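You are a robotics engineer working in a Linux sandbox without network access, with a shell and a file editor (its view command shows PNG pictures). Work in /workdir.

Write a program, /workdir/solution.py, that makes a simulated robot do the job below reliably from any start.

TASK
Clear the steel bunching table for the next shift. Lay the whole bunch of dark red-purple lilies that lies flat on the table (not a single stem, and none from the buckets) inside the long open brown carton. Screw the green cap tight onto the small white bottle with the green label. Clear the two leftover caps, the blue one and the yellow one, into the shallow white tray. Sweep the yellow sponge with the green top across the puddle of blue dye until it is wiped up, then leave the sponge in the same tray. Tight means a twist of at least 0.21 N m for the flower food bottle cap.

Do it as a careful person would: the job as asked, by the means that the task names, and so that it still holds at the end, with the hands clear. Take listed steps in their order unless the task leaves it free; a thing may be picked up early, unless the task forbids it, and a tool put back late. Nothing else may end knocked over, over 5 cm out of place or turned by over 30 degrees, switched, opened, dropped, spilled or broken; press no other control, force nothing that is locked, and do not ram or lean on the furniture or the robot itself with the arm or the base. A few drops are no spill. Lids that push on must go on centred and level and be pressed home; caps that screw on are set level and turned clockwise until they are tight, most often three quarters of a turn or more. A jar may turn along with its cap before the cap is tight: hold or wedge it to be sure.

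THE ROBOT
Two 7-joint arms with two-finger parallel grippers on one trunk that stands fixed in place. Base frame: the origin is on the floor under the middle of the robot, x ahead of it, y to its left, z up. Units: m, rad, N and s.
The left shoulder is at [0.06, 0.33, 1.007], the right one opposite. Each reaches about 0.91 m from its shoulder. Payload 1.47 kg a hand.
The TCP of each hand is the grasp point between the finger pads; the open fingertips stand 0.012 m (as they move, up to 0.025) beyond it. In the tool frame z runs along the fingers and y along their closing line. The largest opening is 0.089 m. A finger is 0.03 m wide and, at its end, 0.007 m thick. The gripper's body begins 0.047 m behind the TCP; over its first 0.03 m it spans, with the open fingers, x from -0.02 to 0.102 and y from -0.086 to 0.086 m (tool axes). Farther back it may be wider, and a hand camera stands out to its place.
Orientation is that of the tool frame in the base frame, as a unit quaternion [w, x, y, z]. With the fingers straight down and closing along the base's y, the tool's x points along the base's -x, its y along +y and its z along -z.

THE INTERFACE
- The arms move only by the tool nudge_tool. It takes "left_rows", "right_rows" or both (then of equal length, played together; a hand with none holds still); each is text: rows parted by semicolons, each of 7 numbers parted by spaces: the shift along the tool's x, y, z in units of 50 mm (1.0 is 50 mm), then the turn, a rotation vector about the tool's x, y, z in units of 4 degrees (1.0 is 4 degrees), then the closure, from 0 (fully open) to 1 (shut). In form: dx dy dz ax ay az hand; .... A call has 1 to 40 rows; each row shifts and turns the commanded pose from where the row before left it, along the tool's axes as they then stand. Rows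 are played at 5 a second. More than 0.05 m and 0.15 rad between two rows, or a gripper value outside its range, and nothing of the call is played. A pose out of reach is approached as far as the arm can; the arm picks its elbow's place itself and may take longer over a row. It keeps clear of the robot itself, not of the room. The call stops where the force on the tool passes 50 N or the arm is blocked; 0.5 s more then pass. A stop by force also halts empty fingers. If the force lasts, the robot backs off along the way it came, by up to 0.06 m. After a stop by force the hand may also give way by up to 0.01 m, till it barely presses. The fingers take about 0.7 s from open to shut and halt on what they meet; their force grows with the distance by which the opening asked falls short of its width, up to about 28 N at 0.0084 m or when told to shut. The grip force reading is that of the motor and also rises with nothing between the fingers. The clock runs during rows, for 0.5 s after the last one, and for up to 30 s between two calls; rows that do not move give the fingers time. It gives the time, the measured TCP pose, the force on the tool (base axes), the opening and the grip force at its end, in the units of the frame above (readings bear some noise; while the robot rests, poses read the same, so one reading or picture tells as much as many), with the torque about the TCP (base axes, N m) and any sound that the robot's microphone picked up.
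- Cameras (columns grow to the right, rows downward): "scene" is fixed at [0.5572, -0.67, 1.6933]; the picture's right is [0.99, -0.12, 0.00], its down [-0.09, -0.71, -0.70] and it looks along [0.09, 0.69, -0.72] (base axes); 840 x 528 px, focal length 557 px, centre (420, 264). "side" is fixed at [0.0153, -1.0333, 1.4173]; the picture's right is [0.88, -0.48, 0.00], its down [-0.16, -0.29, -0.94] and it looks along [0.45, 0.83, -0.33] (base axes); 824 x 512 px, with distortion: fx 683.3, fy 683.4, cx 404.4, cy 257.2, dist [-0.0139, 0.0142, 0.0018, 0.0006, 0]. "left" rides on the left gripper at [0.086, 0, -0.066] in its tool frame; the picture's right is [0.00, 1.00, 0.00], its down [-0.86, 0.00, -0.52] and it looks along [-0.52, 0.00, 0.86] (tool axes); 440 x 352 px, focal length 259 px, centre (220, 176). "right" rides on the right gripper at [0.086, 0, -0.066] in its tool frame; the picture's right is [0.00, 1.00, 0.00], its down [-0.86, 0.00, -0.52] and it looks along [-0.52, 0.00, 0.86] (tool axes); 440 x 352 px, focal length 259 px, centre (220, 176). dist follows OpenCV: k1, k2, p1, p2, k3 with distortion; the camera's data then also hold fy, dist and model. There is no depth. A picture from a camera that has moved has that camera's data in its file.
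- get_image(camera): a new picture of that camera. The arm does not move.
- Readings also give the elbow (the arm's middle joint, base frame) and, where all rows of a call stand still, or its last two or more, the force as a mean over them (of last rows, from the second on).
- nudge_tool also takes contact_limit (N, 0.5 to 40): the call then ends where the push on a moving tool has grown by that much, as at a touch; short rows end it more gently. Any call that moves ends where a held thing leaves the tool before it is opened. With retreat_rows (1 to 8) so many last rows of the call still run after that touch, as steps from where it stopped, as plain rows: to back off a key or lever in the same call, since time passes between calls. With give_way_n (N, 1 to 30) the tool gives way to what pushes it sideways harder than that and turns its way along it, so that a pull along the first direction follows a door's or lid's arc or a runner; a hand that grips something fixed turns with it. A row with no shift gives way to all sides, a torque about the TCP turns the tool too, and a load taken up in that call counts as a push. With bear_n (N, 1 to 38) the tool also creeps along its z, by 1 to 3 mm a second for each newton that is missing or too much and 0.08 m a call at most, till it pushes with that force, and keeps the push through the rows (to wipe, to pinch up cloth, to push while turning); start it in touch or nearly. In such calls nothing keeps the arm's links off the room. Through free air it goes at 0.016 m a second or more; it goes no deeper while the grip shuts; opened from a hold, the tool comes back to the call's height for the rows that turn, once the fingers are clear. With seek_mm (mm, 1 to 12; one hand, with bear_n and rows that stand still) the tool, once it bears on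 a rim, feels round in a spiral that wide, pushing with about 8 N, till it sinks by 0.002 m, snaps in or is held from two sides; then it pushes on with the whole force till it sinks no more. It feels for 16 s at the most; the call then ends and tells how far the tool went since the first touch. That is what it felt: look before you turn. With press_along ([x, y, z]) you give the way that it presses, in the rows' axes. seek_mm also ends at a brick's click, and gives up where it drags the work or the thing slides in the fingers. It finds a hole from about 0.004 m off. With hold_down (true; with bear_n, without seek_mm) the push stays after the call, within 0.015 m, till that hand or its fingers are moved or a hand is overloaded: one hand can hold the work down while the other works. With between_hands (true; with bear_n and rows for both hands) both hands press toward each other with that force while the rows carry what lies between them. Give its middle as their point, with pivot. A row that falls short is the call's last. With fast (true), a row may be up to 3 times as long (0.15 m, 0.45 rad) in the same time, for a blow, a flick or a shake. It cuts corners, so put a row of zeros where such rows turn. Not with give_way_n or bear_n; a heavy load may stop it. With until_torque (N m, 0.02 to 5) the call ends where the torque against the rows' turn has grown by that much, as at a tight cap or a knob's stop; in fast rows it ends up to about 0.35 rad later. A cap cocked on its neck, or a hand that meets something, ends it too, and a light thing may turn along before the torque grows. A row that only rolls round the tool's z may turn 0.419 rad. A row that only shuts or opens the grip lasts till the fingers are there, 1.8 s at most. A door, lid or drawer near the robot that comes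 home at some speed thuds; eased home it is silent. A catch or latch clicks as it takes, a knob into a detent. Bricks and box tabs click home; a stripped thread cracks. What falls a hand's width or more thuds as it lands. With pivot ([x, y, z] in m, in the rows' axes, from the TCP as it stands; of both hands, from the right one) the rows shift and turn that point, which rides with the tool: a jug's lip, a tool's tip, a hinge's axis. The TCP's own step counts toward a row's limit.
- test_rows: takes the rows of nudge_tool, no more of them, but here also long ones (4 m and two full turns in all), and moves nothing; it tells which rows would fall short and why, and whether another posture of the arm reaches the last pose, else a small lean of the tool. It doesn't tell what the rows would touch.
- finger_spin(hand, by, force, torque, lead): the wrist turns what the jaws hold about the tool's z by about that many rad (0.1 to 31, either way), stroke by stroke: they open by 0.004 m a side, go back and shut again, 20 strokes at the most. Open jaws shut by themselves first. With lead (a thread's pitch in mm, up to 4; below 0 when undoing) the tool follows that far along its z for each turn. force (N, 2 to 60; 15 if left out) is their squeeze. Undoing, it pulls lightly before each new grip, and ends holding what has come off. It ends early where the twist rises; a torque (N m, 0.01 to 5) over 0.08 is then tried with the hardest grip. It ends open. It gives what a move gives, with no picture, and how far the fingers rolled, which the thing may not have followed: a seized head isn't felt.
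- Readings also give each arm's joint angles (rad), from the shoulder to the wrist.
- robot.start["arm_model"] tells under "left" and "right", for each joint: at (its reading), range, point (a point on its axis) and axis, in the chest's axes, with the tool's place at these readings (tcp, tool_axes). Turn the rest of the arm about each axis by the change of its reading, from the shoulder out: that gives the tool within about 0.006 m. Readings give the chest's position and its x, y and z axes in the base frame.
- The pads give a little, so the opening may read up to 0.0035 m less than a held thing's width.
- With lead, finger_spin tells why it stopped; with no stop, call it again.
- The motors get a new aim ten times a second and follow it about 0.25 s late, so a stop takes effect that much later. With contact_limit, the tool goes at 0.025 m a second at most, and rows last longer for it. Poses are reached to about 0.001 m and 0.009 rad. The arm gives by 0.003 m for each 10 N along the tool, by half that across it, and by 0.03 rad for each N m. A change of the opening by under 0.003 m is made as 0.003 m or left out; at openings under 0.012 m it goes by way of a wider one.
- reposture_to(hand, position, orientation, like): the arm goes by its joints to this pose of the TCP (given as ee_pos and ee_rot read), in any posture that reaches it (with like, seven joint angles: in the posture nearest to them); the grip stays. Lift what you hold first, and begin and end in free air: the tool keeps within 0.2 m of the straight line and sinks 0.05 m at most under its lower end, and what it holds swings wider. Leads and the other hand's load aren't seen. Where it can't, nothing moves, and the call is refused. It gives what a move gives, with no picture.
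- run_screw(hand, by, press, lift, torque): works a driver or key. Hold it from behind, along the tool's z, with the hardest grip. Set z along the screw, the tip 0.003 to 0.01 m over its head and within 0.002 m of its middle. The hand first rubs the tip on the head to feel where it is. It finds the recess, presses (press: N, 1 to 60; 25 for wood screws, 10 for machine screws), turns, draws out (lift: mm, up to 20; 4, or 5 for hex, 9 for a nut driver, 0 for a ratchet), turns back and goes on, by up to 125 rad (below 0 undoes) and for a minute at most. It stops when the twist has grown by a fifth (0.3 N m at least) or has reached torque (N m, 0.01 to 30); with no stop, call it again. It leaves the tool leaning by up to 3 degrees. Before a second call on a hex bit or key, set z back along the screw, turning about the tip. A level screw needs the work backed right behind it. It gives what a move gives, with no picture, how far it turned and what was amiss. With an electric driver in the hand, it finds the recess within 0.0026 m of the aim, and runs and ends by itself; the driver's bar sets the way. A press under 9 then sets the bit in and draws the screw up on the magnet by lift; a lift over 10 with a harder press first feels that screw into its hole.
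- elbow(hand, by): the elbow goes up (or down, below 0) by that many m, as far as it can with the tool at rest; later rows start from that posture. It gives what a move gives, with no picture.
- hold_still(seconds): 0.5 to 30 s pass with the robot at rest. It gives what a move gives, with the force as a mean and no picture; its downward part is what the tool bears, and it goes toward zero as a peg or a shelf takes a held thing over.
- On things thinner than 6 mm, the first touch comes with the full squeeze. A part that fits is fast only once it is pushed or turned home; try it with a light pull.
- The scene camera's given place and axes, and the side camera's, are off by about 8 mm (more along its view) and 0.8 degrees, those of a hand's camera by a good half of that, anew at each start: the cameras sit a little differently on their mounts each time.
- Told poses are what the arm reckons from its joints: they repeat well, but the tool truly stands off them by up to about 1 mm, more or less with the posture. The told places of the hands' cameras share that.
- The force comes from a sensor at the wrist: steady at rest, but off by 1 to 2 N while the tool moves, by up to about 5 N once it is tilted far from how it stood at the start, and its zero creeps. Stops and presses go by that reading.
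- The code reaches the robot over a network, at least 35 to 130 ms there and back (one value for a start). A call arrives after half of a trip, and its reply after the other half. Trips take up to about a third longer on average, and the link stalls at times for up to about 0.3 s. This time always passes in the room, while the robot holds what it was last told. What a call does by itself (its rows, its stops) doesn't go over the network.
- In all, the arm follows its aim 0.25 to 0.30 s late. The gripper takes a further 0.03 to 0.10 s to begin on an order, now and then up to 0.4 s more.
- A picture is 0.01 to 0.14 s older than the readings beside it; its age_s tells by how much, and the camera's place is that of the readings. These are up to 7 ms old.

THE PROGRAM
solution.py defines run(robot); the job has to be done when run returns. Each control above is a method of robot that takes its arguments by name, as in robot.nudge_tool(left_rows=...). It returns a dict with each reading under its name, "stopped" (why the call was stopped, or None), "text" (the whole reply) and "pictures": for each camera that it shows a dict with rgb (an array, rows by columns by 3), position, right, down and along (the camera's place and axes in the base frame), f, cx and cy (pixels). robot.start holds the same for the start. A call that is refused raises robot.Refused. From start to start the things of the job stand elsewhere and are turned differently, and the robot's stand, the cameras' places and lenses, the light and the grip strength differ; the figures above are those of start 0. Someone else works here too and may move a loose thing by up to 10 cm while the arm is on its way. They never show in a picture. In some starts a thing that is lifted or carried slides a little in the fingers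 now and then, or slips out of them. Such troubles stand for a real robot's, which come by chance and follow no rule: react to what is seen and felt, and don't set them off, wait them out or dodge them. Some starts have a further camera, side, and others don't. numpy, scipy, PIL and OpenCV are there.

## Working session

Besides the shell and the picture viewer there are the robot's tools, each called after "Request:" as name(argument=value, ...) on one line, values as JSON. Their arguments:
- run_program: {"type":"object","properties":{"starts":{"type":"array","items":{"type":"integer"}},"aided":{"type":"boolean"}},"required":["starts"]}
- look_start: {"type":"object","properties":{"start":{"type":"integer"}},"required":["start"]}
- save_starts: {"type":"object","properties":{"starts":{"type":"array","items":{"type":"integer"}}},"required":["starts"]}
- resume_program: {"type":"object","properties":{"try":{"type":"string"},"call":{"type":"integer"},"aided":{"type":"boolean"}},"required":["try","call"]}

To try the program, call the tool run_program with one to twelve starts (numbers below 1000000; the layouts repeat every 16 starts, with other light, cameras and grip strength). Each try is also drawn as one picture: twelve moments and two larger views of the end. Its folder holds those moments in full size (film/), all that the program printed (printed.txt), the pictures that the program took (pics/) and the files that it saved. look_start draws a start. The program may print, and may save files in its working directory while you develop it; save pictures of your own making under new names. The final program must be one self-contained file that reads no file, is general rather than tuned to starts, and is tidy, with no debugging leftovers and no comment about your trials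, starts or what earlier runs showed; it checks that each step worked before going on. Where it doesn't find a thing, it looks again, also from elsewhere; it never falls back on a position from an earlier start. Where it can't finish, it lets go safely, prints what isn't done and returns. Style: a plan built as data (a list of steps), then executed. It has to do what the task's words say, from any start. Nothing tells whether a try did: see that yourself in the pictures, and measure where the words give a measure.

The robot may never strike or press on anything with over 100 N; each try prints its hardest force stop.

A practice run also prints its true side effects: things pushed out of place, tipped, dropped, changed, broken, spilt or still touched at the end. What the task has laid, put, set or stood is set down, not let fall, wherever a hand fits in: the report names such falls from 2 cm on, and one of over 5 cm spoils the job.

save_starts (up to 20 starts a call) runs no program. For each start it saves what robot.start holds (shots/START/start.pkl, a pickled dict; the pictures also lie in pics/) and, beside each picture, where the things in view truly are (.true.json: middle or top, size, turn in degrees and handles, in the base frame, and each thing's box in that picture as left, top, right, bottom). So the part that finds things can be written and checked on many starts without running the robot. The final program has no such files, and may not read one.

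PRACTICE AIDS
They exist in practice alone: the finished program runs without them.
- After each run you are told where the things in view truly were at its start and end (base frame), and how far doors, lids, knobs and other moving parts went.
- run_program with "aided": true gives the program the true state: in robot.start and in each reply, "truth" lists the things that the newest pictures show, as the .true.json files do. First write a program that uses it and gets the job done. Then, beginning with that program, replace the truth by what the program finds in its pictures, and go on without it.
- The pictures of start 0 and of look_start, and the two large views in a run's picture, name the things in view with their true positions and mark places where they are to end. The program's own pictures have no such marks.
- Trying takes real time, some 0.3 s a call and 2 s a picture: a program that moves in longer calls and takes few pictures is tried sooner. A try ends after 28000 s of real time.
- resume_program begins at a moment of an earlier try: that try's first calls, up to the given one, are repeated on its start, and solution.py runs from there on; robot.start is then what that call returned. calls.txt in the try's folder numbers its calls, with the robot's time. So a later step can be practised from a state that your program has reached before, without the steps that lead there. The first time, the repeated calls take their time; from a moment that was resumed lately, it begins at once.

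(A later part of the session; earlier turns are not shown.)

```bash
cd /workdir && cat src/50_job.py src/60_bunch.py
```

```text
# ---------------------------------------------------------------- the table

CAPS = ("green cap", "blue cap", "yellow cap")
SMALL_THINGS = CAPS + ("bottle", "sponge", "tray")
USUAL_TABLE_HEIGHT = 0.86   # where the calibration begins


def best_of(options, scores, trouble):
    if not len(options) or not np.isfinite(np.max(scores)):
        raise StepFailed(trouble)
    return options[int(np.argmax(scores))]


class Job:
    """The robot, and what it knows of the table."""

    def __init__(self, robot):
        self.robot, self.readings = robot, dict(robot.start)
        self.left, self.right = Arm(self, "left"), Arm(self, "right")
        self.random = np.random.default_rng(0)
        self.table = USUAL_TABLE_HEIGHT
        self.things = {}
        self.buckets = []
        self.carton_drawn_by = 0.0
        self.bottle_capped = False
        self.cap_tight = False
        self.dye = None

    def call(self, control, **arguments):
        reply = getattr(self.robot, control)(**arguments)
        self.readings.update(reply)
        return reply

    def shapes(self, name):
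        thing = self.things[name]
        if name == "bunch":
            return [Block(Thing(thing.place([-0.09, 0, 0.02]), thing.yaw), (0.15, 0), 0.016),
                    Block(Thing(thing.place([0.18, 0, 0.09]), thing.yaw), (0.07, 0), 0.06)]
        if name == "bottle":
            return [Block(Thing(thing.at - 0.025 * UP), rounding=BOTTLE_RADIUS),
                    Block(Thing(thing.at + 0.01 * self.bottle_capped * UP), rounding=CAP_RADIUS)]
        if name in CAPS:
            return [Block(thing, rounding=CAP_RADIUS)]
        size = {"carton": CARTON_SIZE, "tray": TRAY_SIZE, "sponge": SPONGE_SIZE}[name]
        return [Block(thing, size[:2] / 2, hollow=name != "sponge")]

    def blocks(self, *without):
        """All that a hand must keep off, without the named things and those that are carried."""
        without += (self.left.holding, self.right.holding)
        blocks = [block for name in self.things if name not in without for block in self.shapes(name)]
        if "table" not in without:
            top = self.table + (0 if "bottle" in self.things else CAPPED_HEIGHT)
            blocks.append(Block(Thing(np.array([0.9, 0, top])), (0.6, 1.0)))
        return blocks + self.buckets

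    def keep_off_buckets(self):
        """Marks the room beyond both ends of the carton, where the buckets with their flowers stand."""
        carton = self.things["carton"]
        self.buckets = [Block(Thing(carton.place([0.6 * end, 0, top]), carton.yaw), half, 0.03, height)
                        for end in (1, -1)
                        for top, half, height in ((0.175, (0.165, 0.135), 0.4), (0.435, (0.215, 0.185), 0.28))]

    def in_tray(self, point):
        return "tray" in self.things and np.all(abs(self.things["tray"].local(point))[:2] < TRAY_SIZE[:2] / 2)

    def find(self, name, view):
        if name == "bunch":
            return find_bunch(view, self.table + STEMS_HEIGHT)
        if name == "tray":
            return find_tray([view], self.table)
        if name == "bottle":
            cap = self.bottle_capped and find_cap(view, "green", self.table + CAPPED_HEIGHT, [self.things[name].at])
            return Thing(at_height(cap.at, self.table + BOTTLE_HEIGHT)) if cap else find_bottle(view, self.table)
        for floor in (self.table, self.table + WALL):
            thing = (find_sponge(view, floor + SPONGE_SIZE[2]) if name == "sponge"
                     else find_cap(view, name.split()[0], floor + CAP_HEIGHT))
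            if not thing or not self.in_tray(thing.at):
                break
        return thing

    def note(self, view, names=SMALL_THINGS):
        """Notes where the named things are in this picture; gives the names of those that it shows."""
        found = {name: self.find(name, view) for name in names
                 if name not in (self.left.holding, self.right.holding)}
        self.things.update({name: thing for name, thing in found.items() if thing})
        return [name for name, thing in found.items() if thing]

    def look_from(self, arm, pose):
        arm.other.park()
        arm.go(pose)
        return arm.look()

    def overview(self, arm, y, x=0.52):
        return arm.within_reach(pose_at([x, y, self.table + 0.36], 0.0, np.radians(38)))

    def over_carton(self, arm, y):
        return arm.within_reach(pose_at([0.7, y + 0.1 * arm.sign, self.table + 0.34], 0.0, np.radians(42)))

    def see_carton(self, y=None):
        """Finds the carton from above, beginning where its middle is thought to be; gives the picture."""
        y = self.things["carton"].at[1] if y is None else y
        views = []
        for arm, aside in ((self.left, 0.0), (self.left, -0.1), (self.right, 0.0)):
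            views.append(self.look_from(arm, self.over_carton(arm, y + aside)))
            carton = find_carton(views, self.table)
            if carton:
                self.things["carton"] = carton
                return views[-1]
        raise StepFailed("the carton is not to be seen")

    def viewpoints(self, name):
        """Places from which to look for a thing, the likeliest first."""
        y = self.things[name].at[1] if name in self.things else 0.0
        if name == "bunch":
            return [(self.left, self.overview(self.left, at, x))
                    for at, x in ((y - 0.04, 0.44), (y + 0.08, 0.44), (y - 0.16, 0.48), (0.45, 0.42), (0.15, 0.55))]
        near = self.left if y > -0.03 or name in CAPS and y > -0.1 else self.right
        spots = ((np.clip(y, -0.35, 0.0), 0.52), (0.0, 0.62), (0.15, 0.52), (-0.15, 0.55), (0.0, 0.42))
        aslant = [(arm, pose_at(arm.rest[:3] + [0.05, -0.07 * arm.sign, 0], -0.8 * arm.sign, 1.0))
                  for arm in (near, near.other)]
        return [(arm, self.overview(arm, at, x)) for at, x in spots for arm in (near, near.other)] + aslant

    def locate(self, name):
        """Looks for a thing from one place after another, and notes the others on the way."""
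        for arm, pose in self.viewpoints(name):
            in_the_way = arm.holding or arm.other.holding and arm.room_from_other(pose)[0] < 0.03
            if not in_the_way and arm.clearance(pose, self.blocks())[0] > 0.02:
                if name in self.note(self.look_from(arm, pose), {name, *SMALL_THINGS}):
                    return self.things[name]
        raise StepFailed(f"the {name} is not to be seen")

    def has_moved(self, name, view, by):
        """Looks at a thing again. Gives whether it lies otherwise now, and None if it isn't in view."""
        before = self.things[name]
        if not self.note(view, [name]):
            return None
        now = self.things[name]
        return bool(norm((now.at - before.at)[:2]) + 0.03 * abs(wrap(now.yaw - before.yaw, np.pi)) > by)


def survey(job):
    """Finds everything, and calibrates the hand cameras on the caps."""
    job.right.park()
    job.left.park()
    views = [job.right.look(), job.left.look(), job.look_from(job.left, job.overview(job.left, 0.0))]
    job.note(views[-1])
    cardboard = coloured_points(views[-1], "brown", job.table + CARTON_SIZE[2])
    carton_views = [job.see_carton(np.median(cardboard[:, 1]) if len(cardboard) else 0.0)]
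    job.keep_off_buckets()
    caps = np.mean([job.things[name].at for name in CAPS if name in job.things] or [job.locate(CAPS[0]).at], 0)
    for arm in (job.left, job.right):
        ahead = arm.bearing(caps)
        for spin, tilt, toward in np.radians([(0, 45, 0), (-85, 22, -40), (0, 12, 0), (85, 22, 40)]):
            pose = arm.viewpoint(caps, 0.3, ahead + arm.sign * spin, tilt, ahead + arm.sign * toward)
            if arm.clearance(pose, job.blocks())[0] > 0.015:
                views.append(job.look_from(arm, pose))
    carton_views.append(job.look_from(job.right, job.over_carton(job.right, job.things["carton"].at[1])))
    views += carton_views + [job.look_from(job.right, job.overview(job.right, -0.12))]

    sightings = [(view, colour, view.pixel(cap.at)) for view, colour in product(views, ("green", "blue", "yellow"))
                 if (cap := find_cap(view, colour, job.table + CAP_HEIGHT))]
    mounts, table, miss = calibrate(sightings, job.table)
    if len(sightings) < 12 or miss > 0.8:
        raise StepFailed("the pictures of the caps do not agree")
    job.table, job.left.mount, job.right.mount = table, mounts["left"], mounts["right"]
    for view in views:
        view.remount(mounts[view.side])
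        job.note(view, SMALL_THINGS + ("bunch",))
    job.things["carton"] = find_carton(carton_views, job.table) or job.things["carton"]
    job.keep_off_buckets()


# ---------------------------------------------------------------- the bunch

STEMS_OPENING, STEMS_RELEASE = 0.064, 0.042
STEMS_DEPTH = 0.008         # of the stems beyond the TCP
GENTLE_GAP = 0.012          # the most that may be left under the bunch when it is let go
FINGER_HALF_WIDTH = 0.015


@dataclass
class Lay:
    """A way to lay the bunch: where and at what pitch it is held, and how low that gets it."""
    behind: float
    pitch: float
    pose: np.ndarray
    gap: float


def stems_direction(bunch):
    return unit(level(bunch.yaw) + BUNCH_SLOPE * UP)


def bunch_balls(bunch):
    along = np.linspace(0.015, BUNCH_LENGTH - 0.05, 20) - BUNCH_BALANCE
    return np.column_stack([bunch.at + along[:, None] * stems_direction(bunch),
                            np.interp(along, (0, 0.25), (0.015, 0.058))])


def stems_pose(bunch, behind, pitch, roll):
    """The pose that holds the stems so far behind the balance point, the camera toward the blooms."""
    direction = stems_direction(bunch)
    side = unit(np.cross(direction, UP))
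    axes = np.column_stack([direction, side, np.cross(direction, side)]) @ turn([roll, 0, 0]) @ turn([0, pitch, 0])
    return pose_of(bunch.at - behind * direction - STEMS_DEPTH * axes[:, 2], axes)


def lowest_lay(job, behind, pitches):
    """The lowest that the left hand gets the bunch into the carton with such a hold."""
    arm, carton = job.left, job.things["carton"]
    blocks = job.blocks("table", "bunch", "tray", "sponge", *CAPS)
    resting = WALL + STEMS_HEIGHT - CARTON_SIZE[2]

    def laid(values):
        along, across, gap, yaw, pitch, roll, _ = values
        bunch = Thing(carton.place([along, across, resting + gap]), carton.yaw + np.pi + yaw)
        return bunch_balls(bunch), stems_pose(bunch, behind, pitch, roll)

    def margins(values):
        balls, pose = laid(values)
        inside = CARTON_SIZE[:2] / 2 - WALL - abs(carton.local(balls[:, :3]))[:, :2] - balls[:, 3:]
        return np.concatenate([inside[[0, -1]].ravel() - 0.010, gaps(blocks, *arm.body(pose, STEMS_RELEASE, balls[:0]))[0],
                               [arm.slack(pose)]]) - values[6]

    bounds = [(-0.1, 0.1), (-0.1, 0.1), (0, 0.2), (-0.3, 0.3), pitches, (0, 1.0), (0.004, 0.012)]
    answers = [minimize(lambda v: v[2] - v[6] + 0.004 * v[4] ** 2, [0.04, across, 0.08, 0, pitches[1], roll, 0.004],
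                        bounds=bounds, constraints={"type": "ineq", "fun": margins}).x
               for across, roll in ((0.03, 0.45), (0, 0.6), (-0.02, 0.8))]
    answers = [values for values in answers if margins(values).min() > -0.001]
    best = best_of(answers, [values[6] - values[2] for values in answers], "the carton is out of reach")
    return Lay(behind, best[4], laid(best)[1], best[2])


def choose_lay(job):
    """Of the holds that can lay the bunch gently, the nearest to its balance point."""
    lays = []
    for behind, pitch in ((0.015, 0.43), (0.035, 0.4), (0.06, 0.1), (0.09, 0.1)):
        lays.append(lowest_lay(job, behind, (0.0, pitch)))
        if lays[-1].gap < GENTLE_GAP / 2:
            break
    return min(lays, key=lambda lay: lay.gap)


def nudge_carton(job, by):
    """Draws the carton's left end nearer with the shut fingers or, below zero, pushes it away."""
    arm, carton = job.left, job.things["carton"]
    away = carton.yaw - np.pi / 2
    spot = np.array([CARTON_SIZE[0] / 3, CARTON_SIZE[1] / 2, 0])
    if by > 0:
        touch = pose_at(carton.place(spot - [0, WALL, 0]), away, np.radians(28), (-FINGER_HALF_WIDTH, 0, 0))
    else:
        touch = pose_at(carton.place(spot - 0.03 * UP), away, np.radians(50), (FINGER_HALF_WIDTH, 0, fingertip(0.02)))
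    clear = 0.012 * np.sign(by) * level(away)
    start, end = shifted(touch, clear), shifted(touch, -by * level(away))
    arm.grip(0.02)
    arm.go(raised(start, 0.045))
    arm.move(start, contact_limit=3)
    arm.follow([end], contact_limit=8)
    arm.move(shifted(arm.pose, clear), raised(shifted(arm.pose, clear), 0.05))
    arm.grip(OPEN)
    job.see_carton()
    job.carton_drawn_by += (carton.place(spot) - job.things["carton"].place(spot)) @ level(away)


def room_to_draw(job):
    """How far the carton's left end can come nearer before its wall meets something."""
    carton = job.things["carton"]
    along = np.linspace(-0.5, 0.5, 67) * CARTON_SIZE[0]
    share = 0.15 + 0.85 * (along / CARTON_SIZE[0] + 0.5) / (1 / 3 + 0.5)
    blocks = job.blocks("table", "carton")
    for by in np.arange(0.04 - job.carton_drawn_by, 0.008, -0.002):
        wall = np.column_stack([along, CARTON_SIZE[1] / 2 + by * share, np.full_like(along, 0.01 - CARTON_SIZE[2])])
        if gaps(blocks, carton.place(wall), 0).min() > 0.005:
            return by
    return 0.0


def take_bunch(job, lay):
    arm = job.left
    for _ in range(4):
        bunch = job.locate("bunch")
        poses = np.array([stems_pose(bunch, lay.behind, lay.pitch, roll) for roll in angles(0, 30, 5)])
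        ease = arm.ease(poses, job.blocks("table", "bunch"), STEMS_OPENING, (0.07, 0.14))
        pose = best_of(poses, ease - 0.01 * abs(angles(0, 30, 5) - 0.17), "there is no room to take the bunch")
        arm.grip(STEMS_OPENING)
        arm.go(arm.above(pose, 0.07))
        aside = stems_offset(arm.look(), bunch, -lay.behind - 0.06, -lay.behind)
        if aside is None or abs(aside) > 0.01:
            continue
        bunch.at = bunch.place([0, aside, 0])
        pose = shifted(pose, aside * level(bunch.yaw + np.pi / 2))
        if not arm.follow([pose], contact_limit=4) and 0.018 < arm.grip(0) < 0.04:
            arm.take_up("bunch", bunch_balls(bunch))
            return
        arm.grip(STEMS_OPENING)
        arm.move(arm.above(pose, 0.07))
    raise StepFailed("the fingers did not get the stems")


def lay_bunch(job):
    arm = job.left
    lay = choose_lay(job)
    for _ in range(2):
        if lay.gap > GENTLE_GAP and room_to_draw(job):
            nudge_carton(job, room_to_draw(job))
            lay = choose_lay(job)
    if lay.gap > 0.04:
        raise StepFailed("the carton is too far away to lay the bunch in it")
    take_bunch(job, lay)
    arm.move(raised(arm.pose, 0.03), step=0.01)
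    arm.go(arm.above(lay.pose, 0.125 - lay.gap))
    arm.move(arm.above(lay.pose, 0.06), step=0.015)
    if arm.lower(lay.pose) + lay.gap > 0.04:
        raise StepFailed("the bunch met something on the way down")
    arm.let_go(STEMS_RELEASE)
    del job.things["bunch"]
    out = shifted(arm.pose, -0.04 * axes_of(arm.pose)[:, 2] + 0.01 * UP)
    arm.move(out, arm.above(out, 0.09), step=0.015)
    arm.grip(OPEN)


def bunch_in_carton(job):
    view, carton = job.see_carton(), job.things["carton"]
    inside = [np.all(abs(carton.local(coloured_points(view, colour, carton.at[2])))[:, :2] < CARTON_SIZE[:2] / 2, 1)
              for colour in ("bloom", "stem")]
    return inside[0].sum() > 100 and inside[1].sum() > 500


def return_carton(job):
    if not carton_in_place(job):
        nudge_carton(job, -job.carton_drawn_by)


def carton_in_place(job):
    return job.carton_drawn_by < 0.01
```

```bash
cd /workdir && cat src/70_caps.py src/80_wipe.py src/90_plan.py
```

```text
# ---------------------------------------------------------------- taking small things

CAP_OPENING, CAP_GRIP = 0.058, 0.033
SPONGE_OPENING, SPONGE_GRIP = 0.075, 0.045


def low_grasp(point, spin, tilt, width):
    """The pose whose fingertips reach down to just that point, with the pads over it."""
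    corner = point - level(spin) * FINGER_HALF_WIDTH * (1 - tilt / np.radians(55))
    return pose_at(corner, spin, tilt, (-FINGER_HALF_WIDTH, 0, fingertip(width)))


def balls_of(name, thing):
    """A cap or the sponge as balls in the base frame."""
    if name == "sponge":
        radius = 0.008
        offsets = [np.multiply(corner, SPONGE_SIZE / 2 - radius) * (1.05, 1.05, 1) - SPONGE_SIZE[2] / 2 * UP
                   for corner in product((-1, 0, 1), (-1, 0, 1), (-1, 1))]
    else:
        radius = CAP_HEIGHT / 2
        offsets = (CAP_RADIUS - radius) * level(angles(0, 300, 60)) - radius * UP
    return np.column_stack([thing.place(offsets), np.full(len(offsets), radius)])


def carried(arm, pose, middle, places, twists):
    """The poses that bring a held thing's middle to these places, keeping it level."""
    return np.array([shifted(swung(pose, middle, arm.bearing(place) + twist - pose[3]), place - middle)
                     for place in places for twist in twists])


def cap_grasp(job, name, places):
    """The arm and the pose that take a cap best, and can bring its top to one of the places."""
    top, blocks = job.things[name].at, job.blocks("table", name)
    options, scores = [], []
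    for arm, tilt in product((job.left, job.right), angles(10, 50, 5)):
        poses = np.array([low_grasp(top - (CAP_HEIGHT - 0.003) * UP, arm.bearing(top) + twist, tilt, 2 * CAP_RADIUS)
                          for twist in angles(-105, 105, 15)])
        here = arm.ease(poses, blocks, CAP_OPENING)
        there = arm.ease(carried(arm, poses[0], top, places, angles(-60, 60, 20)), blocks, CAP_OPENING)
        options.append((arm, poses[here.argmax()]))
        scores.append(here.max() + there.max() - 0.02 * abs(tilt - 0.3))
    return best_of(options, scores, f"there is no room to take the {name}")


def sponge_grasp(job):
    """The right hand's best pose across the sponge's short side."""
    arm, sponge = job.right, job.things["sponge"]
    holds = np.array(list(product((sponge.yaw, sponge.yaw + np.pi), angles(15, 55, 8), (0, 0.01, 0.02))))
    poses = np.array([low_grasp(sponge.at - 0.024 * UP - back * level(spin), spin, tilt, SPONGE_GRIP)
                      for spin, tilt, back in holds])
    ease = arm.ease(poses, job.blocks("table", "sponge"), SPONGE_OPENING)
    return arm, best_of(poses, ease - holds @ (0, 0.015, 0.5), "there is no room to take the sponge")


def take(job, name, choose_grasp, opening, grip):
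    """Takes a cap or the sponge, looking again on the way in case it was moved; gives the arm."""
    job.locate(name)
    for _ in range(6):
        arm, pose = choose_grasp()
        expected = job.things[name].at
        arm.other.park()
        arm.asked_width = opening
        arm.go(arm.above(pose, 0.06))
        moved = job.has_moved(name, arm.look(), 0.006)
        if moved is None:
            job.locate(name)
        if moved is not False:
            continue
        pose = shifted(pose, job.things[name].at - expected)
        if not arm.follow([raised(pose, 0.02), pose], contact_limit=3):
            arm.grip(grip)
            if arm.feels_load():
                arm.take_up(name, balls_of(name, job.things[name]))
                arm.move(raised(pose, 0.015), step=0.01)
                return arm
            arm.grip(opening)
        arm.move(arm.above(pose, 0.06))
    raise StepFailed(f"the fingers did not get the {name}")


def take_cap(job, name, places):
    return take(job, name, lambda: cap_grasp(job, name, places()), CAP_OPENING, CAP_GRIP)


# ---------------------------------------------------------------- the bottle

TIGHT_TWIST = 0.30          # N m, with a margin over the 0.21 that is asked for
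THREAD_PITCH = 3            # mm


def cap_in_hand(arm, view):
    """The middle of the held cap's top, as the hand's camera sees it."""
    top = find_held_cap(view, arm.load_middle() + CAP_HEIGHT / 2 * UP)
    if top is None:
        raise StepFailed("the green cap does not sit level in the fingers")
    return top


def seat_cap(job):
    job.bottle_capped = False
    if "bottle" not in job.things:
        job.locate("bottle")
    arm = take_cap(job, "green cap", lambda: [job.things["bottle"].at + (CAP_HEIGHT + 0.01) * UP])
    for _ in range(4):
        over = job.things["bottle"].at + (CAP_HEIGHT / 2 + 0.012) * UP
        poses = carried(arm, arm.pose, arm.load_middle(), [over], angles(-60, 60, 10))
        pose = best_of(poses, arm.ease(poses, job.blocks(), CAP_OPENING), "the bottle is out of reach")
        arm.go(shifted(pose, 0.01 * UP - 0.045 * level(pose[3])))
        view = arm.look(past_fingers=False)
        moved = job.has_moved("bottle", view, 0.008)
        if moved is None:
            job.locate("bottle")
        if moved is False:
            break
    else:
        raise StepFailed("the bottle does not stay in its place")
    on_rim = shifted(arm.pose, job.things["bottle"].at + CAP_HEIGHT * UP - cap_in_hand(arm, view))
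    arm.move(raised(on_rim, 0.012), step=0.015)
    if arm.lower(on_rim, force=2, beyond=0.011) > 0.004:
        raise StepFailed("the cap met something above the bottle's neck")
    arm.let_go(CAP_OPENING)
    del job.things["green cap"]
    job.bottle_capped = True
    arm.move(shifted(arm.pose, -0.06 * axes_of(arm.pose)[:, 2]), step=0.015)


def cap_on_bottle(job):
    arm, bottle = job.right, job.things["bottle"].at
    view = job.look_from(arm, arm.viewpoint(bottle, 0.22, arm.bearing(bottle), np.radians(30)))
    cap = find_cap(view, "green", job.table + CAPPED_HEIGHT, [bottle])
    job.bottle_capped = bool(cap)
    return job.bottle_capped


def bottle_hold(job):
    """How the left hand holds the bottle from the side, camera down, so that the right can turn the cap.

    Gives the holding pose, the least shift that brings the cap into reach and the right hand's pose."""
    left, right, bottle = job.left, job.right, job.things["bottle"].at
    blocks = job.blocks("bottle")
    shifts = grid(0.12, 49)
    turning = pose_at(at_height(bottle, job.table + CAPPED_HEIGHT + 0.013), right.bearing(bottle))
    foot = at_height(bottle, job.table + 0.01)
    way = foot + shifts[:, None] * np.linspace(0.2, 1, 5)[:, None]
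    room = gaps(job.blocks("table", "bottle"), np.vstack([way, [[foot] * 5]]), BOTTLE_RADIUS).min(1)
    shifts = shifts[(right.slack(shifted(turning, shifts)) > 0.012) & (room[:-1] >= min(room[-1], 0.01))]

    holds = np.array(list(product(angles(-70, 70, 10), angles(55, 70, 5), (0.085, 0.093, 0.1))))
    holds = holds[abs(holds[:, 0]) > 0.3]
    leans = left.bearing(bottle) + holds[:, 0]
    poses = np.array([pose_at(at_height(bottle, job.table + height), lean + np.pi, tilt, (0, 0, 0.006), lean)
                      for lean, (_, tilt, height) in zip(leans, holds)])
    liking = -abs(holds - (-0.4, 1.13, 0.093)) @ (0.006, 0.03, 0.2)
    room = np.min([left.clearance(shifted(poses, -back * axes_of(poses)[..., 2]), blocks, OPEN)
                   for back in (0, 0.03, 0.06)], axis=0)
    for shift in shifts[np.argsort(norm(shifts))][:60]:
        there = shifted(poses, shift)
        least = np.minimum(room, left.clearance(there, blocks, OPEN))
        usable = ((least > 0.006) & (np.minimum(left.slack(poses), left.slack(there)) > 0.008)
                  & (abs(left.twist(there)) < 2.9))
        if usable.any():
            scores = np.where(usable, np.minimum(least, 0.015) + liking, -np.inf)
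            return poses[scores.argmax()], shift, shifted(turning, shift)
    raise StepFailed("there is no room to hold the bottle")


def hold_bottle(job):
    """Closes the left hand on the bottle while the right camera watches; gives the planned poses."""
    left, right = job.left, job.right
    for _ in range(4):
        if not cap_on_bottle(job):
            job.bottle_capped = True
            job.locate("bottle")
            continue
        job.note(right.look(), ["bottle"])
        pose, shift, turning = bottle_hold(job)
        before = shifted(pose, -0.065 * axes_of(pose)[:, 2])
        left.asked_width = OPEN
        left.go(before)
        if job.has_moved("bottle", right.look(), 0.003) is not False:
            continue
        if not left.follow([pose], contact_limit=3) and job.has_moved("bottle", right.look(), 0.003) is False:
            left.grip(2 * BOTTLE_RADIUS + 0.004)
            left.grip(2 * BOTTLE_RADIUS - 0.009)
            if left.feels_load():
                left.take_up("bottle", np.array([[*pose[:3], BOTTLE_RADIUS]]))
                return pose, shift, turning
            left.grip(OPEN)
        left.move(before)
    raise StepFailed("the fingers did not get the bottle")


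def shift_bottle(arm, pose):
    if travel(arm.unwound(pose) - arm.pose) > 0.004:
        arm.move(raised(arm.pose, 0.005), raised(pose, 0.005), step=0.005)
        arm.lower(pose, force=4, beyond=0.0)


def turn_cap(job, turning):
    """Turns the cap with the right hand till the twist is reached."""
    arm = job.right
    top = at_height(turning, job.table + CAPPED_HEIGHT)
    over = arm.within_reach(pose_at(top + 0.06 * UP, turning[3], np.radians(10)), 0.008)
    arm.asked_width = 0.055
    arm.go(over, blocks=job.blocks() + [Block(Thing(top), rounding=BOTTLE_RADIUS)])
    cap = find_cap(arm.look(), "green", top[2], [top])
    if not cap or norm(cap.at - top) > 0.01:
        raise StepFailed("the cap is not on the bottle")
    turning = shifted(turning, cap.at - top)
    arm.move(raised(turning, 0.018))
    arm.move(turning, contact_limit=3)
    rolled = 0.0
    while not job.cap_tight and rolled < 12:
        reply = job.call("finger_spin", hand=arm.side, by=6.3, force=20, torque=TIGHT_TWIST, lead=THREAD_PITCH)
        rolled += max(abs(reply["fingers rolled"]), 3)
        job.cap_tight = "torque asked" in (reply["stopped"] or "")
    arm.grip(0.06)
    arm.move(raised(arm.pose, 0.02))
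    arm.go(over, blocks=job.blocks() + [Block(Thing(top), rounding=CAP_RADIUS)])


def release_bottle(arm):
    arm.let_go(OPEN)
    arm.move(shifted(arm.pose, -0.075 * axes_of(arm.pose)[:, 2]), step=0.015)


def tighten_cap(job):
    pose, shift, turning = hold_bottle(job)
    shift_bottle(job.left, shifted(pose, shift))
    turn_cap(job, turning)
    job.right.park()
    shift_bottle(job.left, pose)
    release_bottle(job.left)


def cap_is_tight(job):
    return job.cap_tight and cap_on_bottle(job)


# ---------------------------------------------------------------- the tray

def tray_places(job, name):
    """Where the middle of a thing may go in the tray: the caps share one end, the sponge has the rest."""
    tray = job.things["tray"]
    floor = WALL - TRAY_SIZE[2]
    if name == "sponge":
        return tray.place([(x, y, floor + SPONGE_SIZE[2] / 2)
                           for x, y in product(np.linspace(-0.05, 0.05, 11), (-0.015, 0, 0.015))])
    ends = [np.sign(tray.local(job.things[cap].at)[0]) for cap in CAPS
            if cap != name and cap in job.things and job.in_tray(job.things[cap].at)]
    return tray.place([(0.066 * end, y, floor + CAP_HEIGHT / 2)
                       for end, y in product(ends or (1, -1), (0.034, -0.034))])


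def put_in_tray(job, arm, opening):
    name = arm.holding
    poses = carried(arm, arm.pose, arm.load_middle(), tray_places(job, name), angles(-90, 90, 10))
    pose = best_of(poses, arm.ease(poses, job.blocks("table"), opening), f"the tray has no room for the {name}")
    arm.go(arm.above(pose, TRAY_SIZE[2] + 0.008), margin=0.012)
    del job.things[name]
    arm.set_down(pose, opening)


def clear_cap(job, name):
    arm = take_cap(job, name, lambda: tray_places(job, name) + CAP_HEIGHT / 2 * UP)
    put_in_tray(job, arm, 0.05)


def lies_in_tray(job, name):
    return job.in_tray(job.locate(name).at)


# ---------------------------------------------------------------- the dye

WIPE_FORCE = 5              # N


def see_dye(job):
    """Points of the table that are blue with dye, seen by the left hand."""
    arm = job.left
    for y, x in ((0.2, 0.52), (0.28, 0.5), (0.2, 0.42)):
        view = job.look_from(arm, job.overview(arm, y, x))
        points = coloured_points(view, "dye", job.table)
        open_table = np.min([block.plan_distance(points) for block in job.blocks("table")], axis=0) > 0.015
        along, across, _ = job.things["carton"].local(points).T
        points = points[open_table & (abs(along) < 0.4) & (across > CARTON_SIZE[1] / 2) & (across < 0.39)]
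        if len(points) > 3 or job.dye is not None:
            job.dye = points
            return points
    raise StepFailed("the dye is not to be seen")


def choose_stroke(job, dye, height):
    """The two ends of the stroke that takes the held sponge, long side first, over the most dye."""
    arm, blocks = job.right, job.blocks("table")
    pose, middle = arm.pose, arm.load_middle()
    strokes, scores = [], []
    for twist in angles(-120, 120, 15):
        patch = Thing(at_height(dye.mean(0), height), arm.bearing(dye.mean(0)) + twist)
        across, along, _ = patch.local(dye).T
        turned = swung(pose, middle, patch.yaw - pose[3])
        stations = np.arange(along.min() - 0.035, along.max() + 0.04, 0.008)
        for aside in (0, -0.01, 0.01, -0.02, 0.02, -0.035, 0.035):
            lane = (across.min() + across.max()) / 2 + aside
            poses = shifted(turned, patch.place([(lane, station, 0) for station in stations]) - middle)
            usable = np.isfinite(arm.ease(poses, blocks, SPONGE_GRIP, ())) & (arm.clearance(poses, blocks) > 0.012)
            run = max(np.split(np.arange(len(usable)), np.nonzero(~usable)[0]), key=lambda part: usable[part].sum())
            run = run[usable[run]]
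            if len(run) < 4:
                continue
            beyond = np.maximum(stations[run[0]] - along, along - stations[run[-1]])
            depth = np.minimum(SPONGE_SIZE[0] / 2 - abs(across - lane), SPONGE_SIZE[1] / 2 - beyond)
            strokes.append((poses[run[0]], poses[run[-1]]))
            scores.append(np.clip(depth / 0.012, 0, 1).mean() - 0.002 * abs(twist) - 0.1 * abs(aside))
    return best_of(strokes, scores, "the dye is out of reach")


def take_sponge(job):
    if job.right.holding != "sponge":
        take(job, "sponge", lambda: sponge_grasp(job), SPONGE_OPENING, SPONGE_GRIP)


def wipe_dye(job):
    arm = job.right
    for _ in range(5):
        if len(see_dye(job)) <= 3:
            return
        take_sponge(job)
        job.left.park()
        start, end = choose_stroke(job, job.dye, job.table + SPONGE_SIZE[2] / 2)
        arm.go(raised(start, 0.015), margin=0.012)
        arm.lower(start, force=3)
        down = [float(v) for v in -UP @ axes_of(start)]
        height = arm.pose[2] - start[2]
        arm.follow(raised(np.array([end, start]), height), step=0.012, bear_n=WIPE_FORCE, press_along=down)
        arm.move(raised(start, 0.015), step=0.01)
        arm.go(raised(arm.taken_at, 0.015), margin=0.012)


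def dye_is_gone(job):
    return len(job.dye) <= 3


def stow_sponge(job):
    take_sponge(job)
    put_in_tray(job, job.right, SPONGE_OPENING)


# ---------------------------------------------------------------- the plan

@dataclass
class Step:
    goal: str
    action: callable
    check: callable
    needs: tuple = ("survey the table",)


PLAN = [
    Step("survey the table", survey, lambda job: "carton" in job.things, needs=()),
    Step("lay the lilies in the carton", lay_bunch, bunch_in_carton),
    Step("leave the carton where it stood", return_carton, carton_in_place),
    Step("set the green cap on the bottle", seat_cap, cap_on_bottle),
    Step("screw the green cap tight", tighten_cap, cap_is_tight, needs=("set the green cap on the bottle",)),
    Step("put the blue cap in the tray",
         lambda job: clear_cap(job, "blue cap"), lambda job: lies_in_tray(job, "blue cap")),
    Step("put the yellow cap in the tray",
         lambda job: clear_cap(job, "yellow cap"), lambda job: lies_in_tray(job, "yellow cap")),
    Step("wipe up the dye", wipe_dye, dye_is_gone),
    Step("leave the sponge in the tray", stow_sponge, lambda job: lies_in_tray(job, "sponge")),
]
ATTEMPTS = 3


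def free_hand(arm):
    """Puts what the hand holds back where it came from, and takes the hand out of the way."""
    width = min(float(arm.read("grip_width")) + 0.025, OPEN)
    if arm.holding == "bottle":
        shift_bottle(arm, arm.taken_at)
        release_bottle(arm)
    elif arm.holding and arm.feels_load():
        arm.go(raised(arm.taken_at, 0.03), margin=0.012)
        arm.set_down(arm.taken_at, width)
    else:
        arm.let_go(width)
    arm.park()


def free_hands(job):
    for arm in (job.right, job.left, job.right):
        try:
            free_hand(arm)
        except (StepFailed, job.robot.Refused) as trouble:
            print(f"Freeing the {arm.side} hand: {trouble}")


def carry_out(job, step):
    for _ in range(ATTEMPTS):
        try:
            step.action(job)
            if step.check(job):
                return True
            print(f"To {step.goal}: the check says no")
        except (StepFailed, job.robot.Refused) as trouble:
            print(f"To {step.goal}: {trouble}")
        free_hands(job)
    return False


def run(robot):
    job, done = Job(robot), []
    for step in PLAN:
        if all(goal in done for goal in step.needs) and carry_out(job, step):
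            done.append(step.goal)
    free_hands(job)
    missing = [step.goal for step in PLAN if step.goal not in done]
    print("Not done: " + "; ".join(missing) if missing else "All done.")
```

```bash
cd /workdir && cat dev/build.sh dev/debug.py dev/ed.py dev/mk.sh; cat dev/mock.py; ls dev; ls | head -80
```

```text
#!/bin/bash
cd /workdir
if [ "$1" = final ]; then cat src/*.py > solution.py; else cat src/*.py dev/debug.py > solution.py; fi
python3 -c "import ast;ast.parse(open('solution.py').read())"; wc -l solution.py


# ---- DEV ONLY
import pickle, time, traceback
np.set_printoptions(precision=4, suppress=True, linewidth=200)
_log = open("log.txt", "w"); _pics = []
def L(*a): print(*a, file=_log, flush=True)
_call = Job.call
def _dcall(self, control, **k):
    who = ">".join(f.name for f in traceback.extract_stack()[-7:-1] if f.name not in ("play", "follow", "carry_out", "_dco", "<lambda>", "run", "_run"))
    r = _call(self, control, **k)
    h = "left" if "left_rows" in k or k.get("hand") == "left" else "right"; arm = getattr(self, h)
    extra = {a: b for a, b in r.items() if a not in self.robot.start and a != "truth" and "joints allow" not in a and "mean force" not in a}
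    self.n = getattr(self, "n", 0) + 1
    L(f"#{self.n} t{r['t']:.1f} {who} {h} n{k.get(h + '_rows', '').count(';') + 1}", {a: b for a, b in k.items() if "rows" not in a} or "", "p", arm.pose.round(3), "sl%.3f" % arm.slack(arm.pose), "F", r[h + "_ft_force"], "M", r[h + "_moment"], "w", r[h + "_grip_width"], r[h + "_finger_force"], "q", np.round(r[h + "_joint angles"], 1).tolist(), "el", np.round(r[h + "_elbow"], 2).tolist(), "STOP " + ("touch" if "changed by as much" in r["stopped"] else r["stopped"]) if r["stopped"] else "", extra or "")
    return r
Job.call = _dcall
def _dlook(self, past_fingers=True):
    r = self.job.robot.get_image(camera=self.side); picture = r["pictures"][self.side]
    self.job.n = getattr(self.job, "n", 0) + 1
    pose, fingers = self.pose, finger_balls(float(self.read("grip_width")))
    fingers[:, :3] = pose[:3] + fingers[:, :3] @ axes_of(pose).T
    f = fingers if past_fingers else []
    _pics.append(dict(n=self.job.n, side=self.side, picture={a: b for a, b in picture.items() if a != "rgb"}, fingers=f, mount=self.mount.copy(), table=self.job.table, truth=r.get("truth"), pose=pose, who=[f.name for f in traceback.extract_stack()[-5:-1]]))
    L(f"#{self.job.n} LOOK {self.side}", *[f"| {t['name'][:4]}{t['name'][-3:]} {t['centre']} {t.get('yaw', '')} {t.get('tilt', '') or ''}" for t in r.get("truth") or [] if _changed(t)])
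    return View(self.side, picture, f, self.mount)
_seen = {}
def _changed(t):
    if "centre" not in t or "chrys" in t["name"] or "daisy" in t["name"]: return False
    k = (tuple(t["centre"]), t.get("yaw"), t.get("tilt")); c = _seen.get(t["name"]) != k; _seen[t["name"]] = k; return c
Arm.look = _dlook
_note = Job.note
def _dnote(self, view, *a, **k):
    got = _note(self, view, *a, **k); L("    saw", *[f"| {n} {self.things[n].at[:2]} {np.degrees(self.things[n].yaw):.0f}" for n in got]); return got
Job.note = _dnote
def _trace(name):
    f = globals()[name]
    def g(*a, **k):
        t = time.process_time(); r = f(*a, **k); L(f"    {name} ->", r, "%.1fs" % (time.process_time() - t)); return r
    globals()[name] = g
for _n in "calibrate find_carton choose_lay stems_offset room_to_draw cap_in_hand bottle_hold choose_stroke".split():
    if _n in globals(): _trace(_n)
_co = carry_out
def _dco(job, step):
    L("=====", step.goal); r = _co(job, step); L("=====", step.goal, r, job.readings["t"]); pickle.dump(_pics, open("views.pkl", "wb")); return r
carry_out = _dco
_print = print
def print(*a, **k):
    _print(*a, **k)
    if "file" not in k: _print("PRINT", *a, file=_log, flush=True)
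def sub(p,a,b,new):
    s=open(p).read(); i=s.index(a); j=s.index(b,i) if b else len(s); open(p,'w').write(s[:i]+new+s[j:])
def rep(p,a,b):
    s=open(p).read(); assert a in s,(p,a); open(p,'w').write(s.replace(a,b))
H,V,M,J,B,C,W,P=['/workdir/src/'+n+'.py' for n in '10_head 30_vision 40_motion 50_job 60_bunch 70_caps 80_wipe 90_plan'.split()]
#!/bin/bash
# mk.sh [-m seed] : mock on all 16 layouts
cd /workdir
timeout 560 python3 dev/mock.py $@ 0 1 2 3 4 5 6 7 > out/m1.txt 2>&1 &
timeout 560 python3 dev/mock.py $@ 8 9 10 11 12 13 14 15 > out/m2.txt 2>&1; wait; cat out/m1.txt out/m2.txt | cut -c1-220
"""Kinematic mock: python3 dev/mock.py [-v] [-m SEED(move things at random first)] starts..."""
import sys,glob,pickle,json,time,traceback,copy,os
os.environ.setdefault('OMP_NUM_THREADS','1'); os.environ.setdefault('OPENBLAS_NUM_THREADS','1')
exec("".join(open(f).read() for f in sorted(glob.glob('/workdir/src/*.py'))))
cv2.setNumThreads(1)
np.set_printoptions(precision=3,suppress=True,linewidth=200)
NAMES={'alstroemeria bunch':'bunch','open bouquet carton':'carton','flower food bottle':'bottle','flower food bottle cap':'green cap','blue dye bottle cap':'blue cap','buffer bottle cap':'yellow cap','ornament tray':'tray','sponge':'sponge'}
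HEIGHT={'carton':.125,'bottle':.168,'green cap':.016,'blue cap':.016,'yellow cap':.016,'tray':.035,'sponge':.032}
WIDTH={'bunch':.027,'bottle':.065,'green cap':.0374,'blue cap':.0374,'yellow cap':.0374,'sponge':.047}
class Refused(Exception): pass
class Mock:
    Refused=Refused
    def __init__(s,start,verbose=False):
        s.start=pickle.load(open(f'/workdir/shots/{start}/start.pkl','rb')); s.v=verbose; s.n=0; s.t=0; s.notes=[]; s.pics=0
        s.T={}
        for f in glob.glob(f'/workdir/shots/{start}/pics/*.true.json'):
            for t in [v for v in json.load(open(f)).values() if isinstance(v,list)][0]:
                if t['name'] in NAMES and 'centre' in t:
                    n=NAMES[t['name']]; s.T[n]=Thing(at_height(t['centre'],.86+HEIGHT.get(n,.038)),np.radians(t.get('yaw',0)))
        c=s.T['carton']; c.yaw=np.pi/2
        s.T.setdefault('green cap',Thing(at_height(c.at+[-.19,.04,0],.876)))
        s.T['bunch'].at=s.T['bunch'].place([-.028,0,0])
        s.dye=at_height(c.at+[-.30,.09,0],.86)+np.array([(x,y,0) for x in np.arange(-.035,.036,.005) for y in np.arange(-.06,.061,.005) if (x/.035)**2+(y/.06)**2<1])
        s.q={h:np.array(s.start[h+'_joint angles']) for h in('left','right')}; s.w={h:OPEN for h in s.q}; s.held={h:None for h in s.q}
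        s.cmd={h:s.fk(h,s.q[h])[:2] for h in s.q}; s.tight=False; s.hook=None; s.high={}
    def note(s,t):
        who=">".join(f.name for f in traceback.extract_stack()[-9:-2] if f.name not in('play','follow','call','nudge_tool','carry_out','<lambda>','run','<module>','trial'))
        s.notes.append(f'#{s.n} {who}: {t}')
    def fk(s,h,q):
        m=s.start['arm_model'][h]; R=np.eye(3); t=np.array(s.start['chest position']); P=[];A=[]
        Rs=turn(np.array(m['axis'])*(q-m['at'])[:,None])
        for i in range(7):
            p=np.array(m['point'][i]); P.append(R@p+t); A.append(R@m['axis'][i]); t=t+R@(p-Rs[i]@p); R=R@Rs[i]
        U,_,Vt=np.linalg.svd(R@np.array(m['tool_axes']).T)
        return R@m['tcp']+t,U@Vt,np.array(P),np.array(A)
    def ik(s,h,q,p,R,n=25):
        rg=np.array(s.start['arm_model'][h]['range'])+[.05,-.05]
        for i in range(n):
            t,Rt,P,A=s.fk(h,q); e=np.r_[p-t,0.3*turn_vector(R@Rt.T)]
            if norm(e)<2e-4: break
            J=np.r_[np.cross(A,t-P).T,0.3*A.T]; dq=J.T@np.linalg.solve(J@J.T+1e-4*np.eye(6),e)
            q=np.clip(q+dq*min(1,.3/abs(dq).max()),rg[:,0],rg[:,1])
        return q,norm(e)
    def reply(s,stopped=None,**k):
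        r={'stopped':stopped,'t':s.t,'text':'',**k}
        for h in s.q:
            p,R,P,_=s.fk(h,s.q[h]); x,y,z,w=Rotation.from_matrix(R).as_quat()
            F=np.zeros(3); M=np.zeros(3)
            if s.held[h] and s.held[h][0]=='bunch' and s.T['bunch'].at[2]>.905: F[2]=-2.9; M=np.cross(s.T['bunch'].at-p,F)
            r.update({h+'_ee_pos':p,h+'_ee_rot':[w,x,y,z],h+'_grip_width':s.w[h],h+'_joint angles':s.q[h],h+'_ft_force':F,h+'_moment':M,h+'_elbow':P[3]})
        return r
    def true_blocks(s,*without):
        j=copy.copy(s.job); j.things=s.T; j.bottle_capped=False
        return {n:Job.shapes(j,n) for n in s.T if n not in without}
    def floor(s,n):
        at=s.T[n].at
        if n=='green cap' and norm((at-s.T['bottle'].at)[:2])<.005: return .86+CAPPED_HEIGHT+.001
        ins=lambda k,size: np.all(abs(s.T[k].local(at))[:2]<size[:2]/2)
        return .86+HEIGHT.get(n,.038)+WALL*(ins('tray',TRAY_SIZE) or ins('carton',CARTON_SIZE))
    def nudge_tool(s,left_rows=None,right_rows=None,**o):
        h='left' if left_rows else 'right'; s.n+=1; stopped=None; s.t+=.6
        if s.hook: s.hook(s)
        rows=np.array([[float(v) for v in r.split()] for r in (left_rows or right_rows).split(';')])
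        if len(rows)>40 or (norm(rows[:,:3])>1.0001).any() or (norm(rows[:,3:6])*np.radians(4)>.15).any(): s.note('REFUSED'); raise Refused('rows')
        p,R=s.fk(h,s.q[h])[:2]; arm=getattr(s.job,h); worst=(0.001,None); jump=0
        for r in rows:
            s.t+=.2; p0,R0=p,R; p=p+R@r[:3]*.05; R=R@turn(np.radians(4)*r[3:6]); q0=s.q[h]
            s.q[h],e=s.ik(h,s.q[h],(p+p0)/2,R0@turn(np.radians(2)*r[3:6]),3); s.q[h],e=s.ik(h,s.q[h],p,R); jump=max(jump,abs(s.q[h]-q0).max())
            ask=OPEN*(1-r[6]); H=s.held[h]
            if H and ask>WIDTH[H[0]]:
                n=H[0]; d=s.T[n].at[2]-s.floor(n); s.T[n].at[2]-=d; s.held[h]=H=None
                if d>.015: s.note(f'DROP {n} {d:.3f}')
            if not H:
                s.w[h]=ask
                for n in WIDTH:
                    l=s.T[n].local(p); near={'bunch':abs(l[0])<.12 and np.hypot(l[1],l[2])<.025,'bottle':norm(l[:2])<.015 and l[2]<-.04,'sponge':norm(l)<.04}.get(n,norm(l)<.025)
                    if near and ask<WIDTH[n]: s.held[h]=H=(n,(s.T[n].at-p)@R,level(s.T[n].yaw)@R); s.w[h]=WIDTH[n]; break
            if H:
                n=H[0]; s.T[n]=Thing(p+R@H[1],heading(R@H[2]))
                s.high[n]=max(s.high.get(n,0),round(s.T[n].at[2]-.86-HEIGHT.get(n,.038),2))
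                if n=='bottle' and s.T['green cap'].at[2]>1: s.T['green cap'].at=s.T[n].at+.007*UP
                if 'contact_limit' in o and p[2]<p0[2] and s.T[n].at[2]<s.floor(n)-.0005: stopped='touch'
                if n=='sponge' and 'bear_n' in o: s.dye=s.dye[~np.all(abs(s.T[n].local(s.dye))[:,:2]<SPONGE_SIZE[:2]/2,1)]
            if o.get('contact_limit')==8:
                c=s.T['carton']; b=s.true_blocks()['carton']; pen=-arm.clearance(pose_of(p,R),b,s.w[h])[0]
                s.push=getattr(s,'push',0)+norm(p-p0)
                if s.push>.012: d=unit(p-p0)*min(s.push-.012,norm(p-p0)); c.at=c.at+.66*d*(1,1,0); c.yaw-=d[0]*1.55
            elif r[:6].any():
                s.push=0; body=arm.body(pose_of(p,R),s.w[h])
                for n,b in s.true_blocks(*[x[0] for x in s.held.values() if x]).items():
                    g=gaps(b,*body).min()
                    if g<worst[0] and n!='bunch' and not (n=='green cap' and s.T[n].at[2]>1) and not(n=='bottle' and H and 'contact_limit' in o): worst=(g,n)
            if e>.004: s.note(f'SHORT {h} {e:.3f} q {s.q[h].round(1)}'); break
            if stopped: break
        if worst[1] and worst[0]<-.001: s.note(f'HIT {worst[1]} {worst[0]:.3f}')
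        if jump>1.0: s.note(f'jump {jump:.1f}')
        if s.v: print(s.n,">".join(f.name for f in traceback.extract_stack()[-8:-3] if f.name not in('play','follow')),h,len(rows),pose_of(p,R),s.q[h].round(1),stopped or '')
        return s.reply(stopped)
    def elbow(s,hand,by):
        s.n+=1; s.t+=.8; s.elbows=getattr(s,'elbows',0)+1; q=s.q[hand]; p,R,P,A=s.fk(hand,q); z0=P[3,2]
        for i in range(80):
            t,_,P,A=s.fk(hand,q); N=np.linalg.svd(np.r_[np.cross(A,t-P).T,.3*A.T])[2][-1]
            c=[s.ik(hand,q+d*N,p,R,5) for d in(.05,-.05)]; c=[(s.fk(hand,x)[2][3,2],x) for x,e in c if e<1e-3]
            if not c or max(a for a,_ in c)<P[3,2]+2e-4: break
            q=max(c,key=lambda a:a[0])[1]
        if P[3,2]>z0+.008: s.q[hand]=q
        return s.reply()
    def reposture_to(s,hand,position,orientation,like):
        s.n+=1; s.t+=5; w,x,y,z=orientation; s.q[hand],e=s.ik(hand,np.array(like,float),np.array(position),Rotation.from_quat([x,y,z,w]).as_matrix(),80); s.reps=getattr(s,'reps',0)+1; return s.reply()
    def hold_still(s,seconds): s.n+=1; s.t+=seconds; return s.reply()
    def finger_spin(s,hand,**k):
        s.n+=1; s.t+=20; r=0.1 if s.tight else 4.4; s.tight=True; return s.reply('the twist at the wrist rose to the torque asked for',**{'fingers rolled':r})
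    def get_image(s,camera):
        s.n+=1; s.pics+=1; p,R=s.fk(camera,s.q[camera])[:2]
        return {'pictures':{camera:dict(rgb=None,f=259,cx=220,cy=176,position=p+R@CAMERA_AT,right=R@[0,1,0],down=R@[-.856,0,-.517],along=R@[-.517,0,.856])}}
def _vinit(self,side,picture,fingers,mount):
    self.side=side; self.f,self.centre=259,np.array([219.5,175.5]); self.told_at=picture['position']; self.told_axes=np.column_stack([picture[k] for k in("right","down","along")]); self.remount(mount)
    self.free=np.ones((352,440),np.uint8); self.T=copy.deepcopy(R_.T); self.dye=R_.dye
    for ball in fingers: cv2.circle(self.free,[int(v) for v in self.pixel(ball[:3])],int(self.f*(ball[3]+.007)/((ball[:3]-self.at)@self.axes[:,2])),0,-1)
    o=getattr(R_.job,side).other; self.other=o.body(o.pose); self.tb=R_.true_blocks()
View.__init__=_vinit
def vis(view,name,pts):
    pts=np.atleast_2d(pts); ray=pts[:,None]+(view.at-pts)[:,None]*np.linspace(.04,.9,40)[:,None]
    ok=view.shows(pts)&((pts-view.at)@view.axes[:,2]>.03)
    ok&=gaps([b for n in('bottle','carton','sponge') if n!=name and not(n=='bottle' and pts[0,2]>1.02) for b in view.tb[n]],ray,0).min(1)>0.002
    return ok&((norm(ray[:,:,None]-view.other[0][0])-view.other[1]).min((1,2))>0)
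def seen(view,name,offs,z=None,share=.99):
    t=view.T[name]
    if vis(view,name,t.place(offs)).mean()<share or (z is not None and abs(z-t.at[2])>.02): return None
    return Thing(t.at.copy() if z is None else view.on_level(view.pixel(t.at),z),t.yaw if name not in CAPS else 0.)
RING=level(angles(0,315,45)); RECT=np.array([(x,y,0) for x in(-.5,0,.5) for y in(-.5,0,.5)])
def find_cap(view,colour,z,expected=()): return seen(view,colour+' cap',RING*.019,z,.7)
def find_bottle(view,table): return None if abs(view.T['green cap'].at[2]-1.035)<.003 else seen(view,'bottle',RING*.015)
def find_tray(views,table): return seen(views[-1],'tray',RECT*TRAY_SIZE,None,.6)
def find_carton(views,table): return next((c for v in views if (c:=seen(v,'carton',RECT*CARTON_SIZE,None,.4))),None)
def find_sponge(view,z): return seen(view,'sponge',RECT*SPONGE_SIZE,z)
def find_bunch(view,z): return seen(view,'bunch',[(x,0,0) for x in(-.24,0,.3)])
def stems_offset(view,bunch,a,b):
    o=bunch.local(view.T['bunch'].place([(a+b)/2,0,0]))[1]; return o if abs(o)<.04 else None
def find_held_cap(view,expected): return view.T['green cap'].at.copy()
def calibrate(s,table): return {'left':np.zeros(6),'right':np.zeros(6)},.86,0.1
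def coloured_points(view,colour,z):
    if colour=='dye': return view.dye[vis(view,'',view.dye)] if len(view.dye) else view.dye
    if colour=='brown': return view.T['carton'].at[None]
    return view.T['bunch'].place(np.linspace([.15,0,0] if colour=='bloom' else [-.24,0,0],[.29,0,0],1000))
if os.path.exists('/workdir/dev/mock_extra.py'): exec(open('/workdir/dev/mock_extra.py').read())
_J=Job.__init__
def _ji(self,robot): _J(self,robot); robot.job=self
Job.__init__=_ji
def shove(R,name,rng):
    t=R.T[name]; R.job=getattr(R,'job',None) or Job(R)
    for _ in range(100):
        new=Thing(t.at+rng.uniform(.04,.1)*level(rng.uniform(0,7)),t.yaw+rng.uniform(-.3,.3)*(name!='carton'))
        if name=='bunch': pts=bunch_balls(new); r=pts[:,3]; pts=pts[:,:3]
        elif name in CAPS+('bottle',): pts=new.at[None]; r=.034 if name=='bottle' else .019
        else: pts=new.place(np.array([(x,y,0) for x in np.linspace(-.5,.5,31) for y in np.linspace(-.5,.5,11)])*{'tray':TRAY_SIZE,'sponge':SPONGE_SIZE,'carton':CARTON_SIZE}[name]); r=0
        c=R.T['carton'].at; bl=[Block(b.top,b.half,b.rounding) for bs in R.true_blocks(name).values() for b in bs]+[Block(Thing(c+[0,.6*e,0]),(.165,.195)) for e in(1,-1)]
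        if min((b.plan_distance(pts)-r).min() for b in bl)>.02 and (pts[:,0]-r).min()>c[0]-.39 and (norm((pts[:,None]-R.dye)[...,:2]).min(1)-r).min()>.0: R.T[name]=new; return (new.at-t.at)[:2]
def trial(start,seed=None,verbose=False):
    global R_,print
    R_=R=Mock(start,verbose); t=time.time(); moved=''
    if seed is not None:
        rng=np.random.default_rng(seed*100+start)
        for n in rng.choice(['bunch','bottle','sponge','tray',*CAPS],3,replace=False): moved+=f' {n}{shove(R,str(n),rng)}'
    import builtins; print=lambda *a:(R.notes.append(f'#{R.n} PRINT '+' '.join(map(str,a))) if isinstance(a[0],str) else builtins.print(*a))
    try: run(R)
    except Exception: R.notes.append(traceback.format_exc())
    print=builtins.print
    print(f'== {start}/{seed}{moved} calls {R.n} pics {R.pics} elb {getattr(R,"elbows",0)} rep {getattr(R,"reps",0)} t {R.t:.0f} cpu {time.time()-t:.0f} dye {len(R.dye)} high {[float(v) for v in R.high.values()]}',*['\n    '+n for n in R.notes if 'All done' not in n][:14],flush=True); return R
if __name__=='__main__':
    a=sys.argv[1:]; v='-v' in a; a=[x for x in a if x!='-v']; seed=None
    if a[0]=='-m': seed=int(a[1]); a=a[2:]
    for s in a: trial(int(s),seed,v)
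base0.py
build.sh
debug.py
e1.py
e2.py
e3.py
e4.py
e5.py
e6.py
ed.py
grip_geom.py
kin.py
lg.sh
load.py
mk.sh
mock.py
mont.py
rl.py
sum.py
t1.py
t2.py
t3.py
t4.py
t5.py
t6.py
t7.py
tab.py
tr.py
vb.py
vt.py
bak
dev
out
pics
runs
shots
solution.py
src
start0
```

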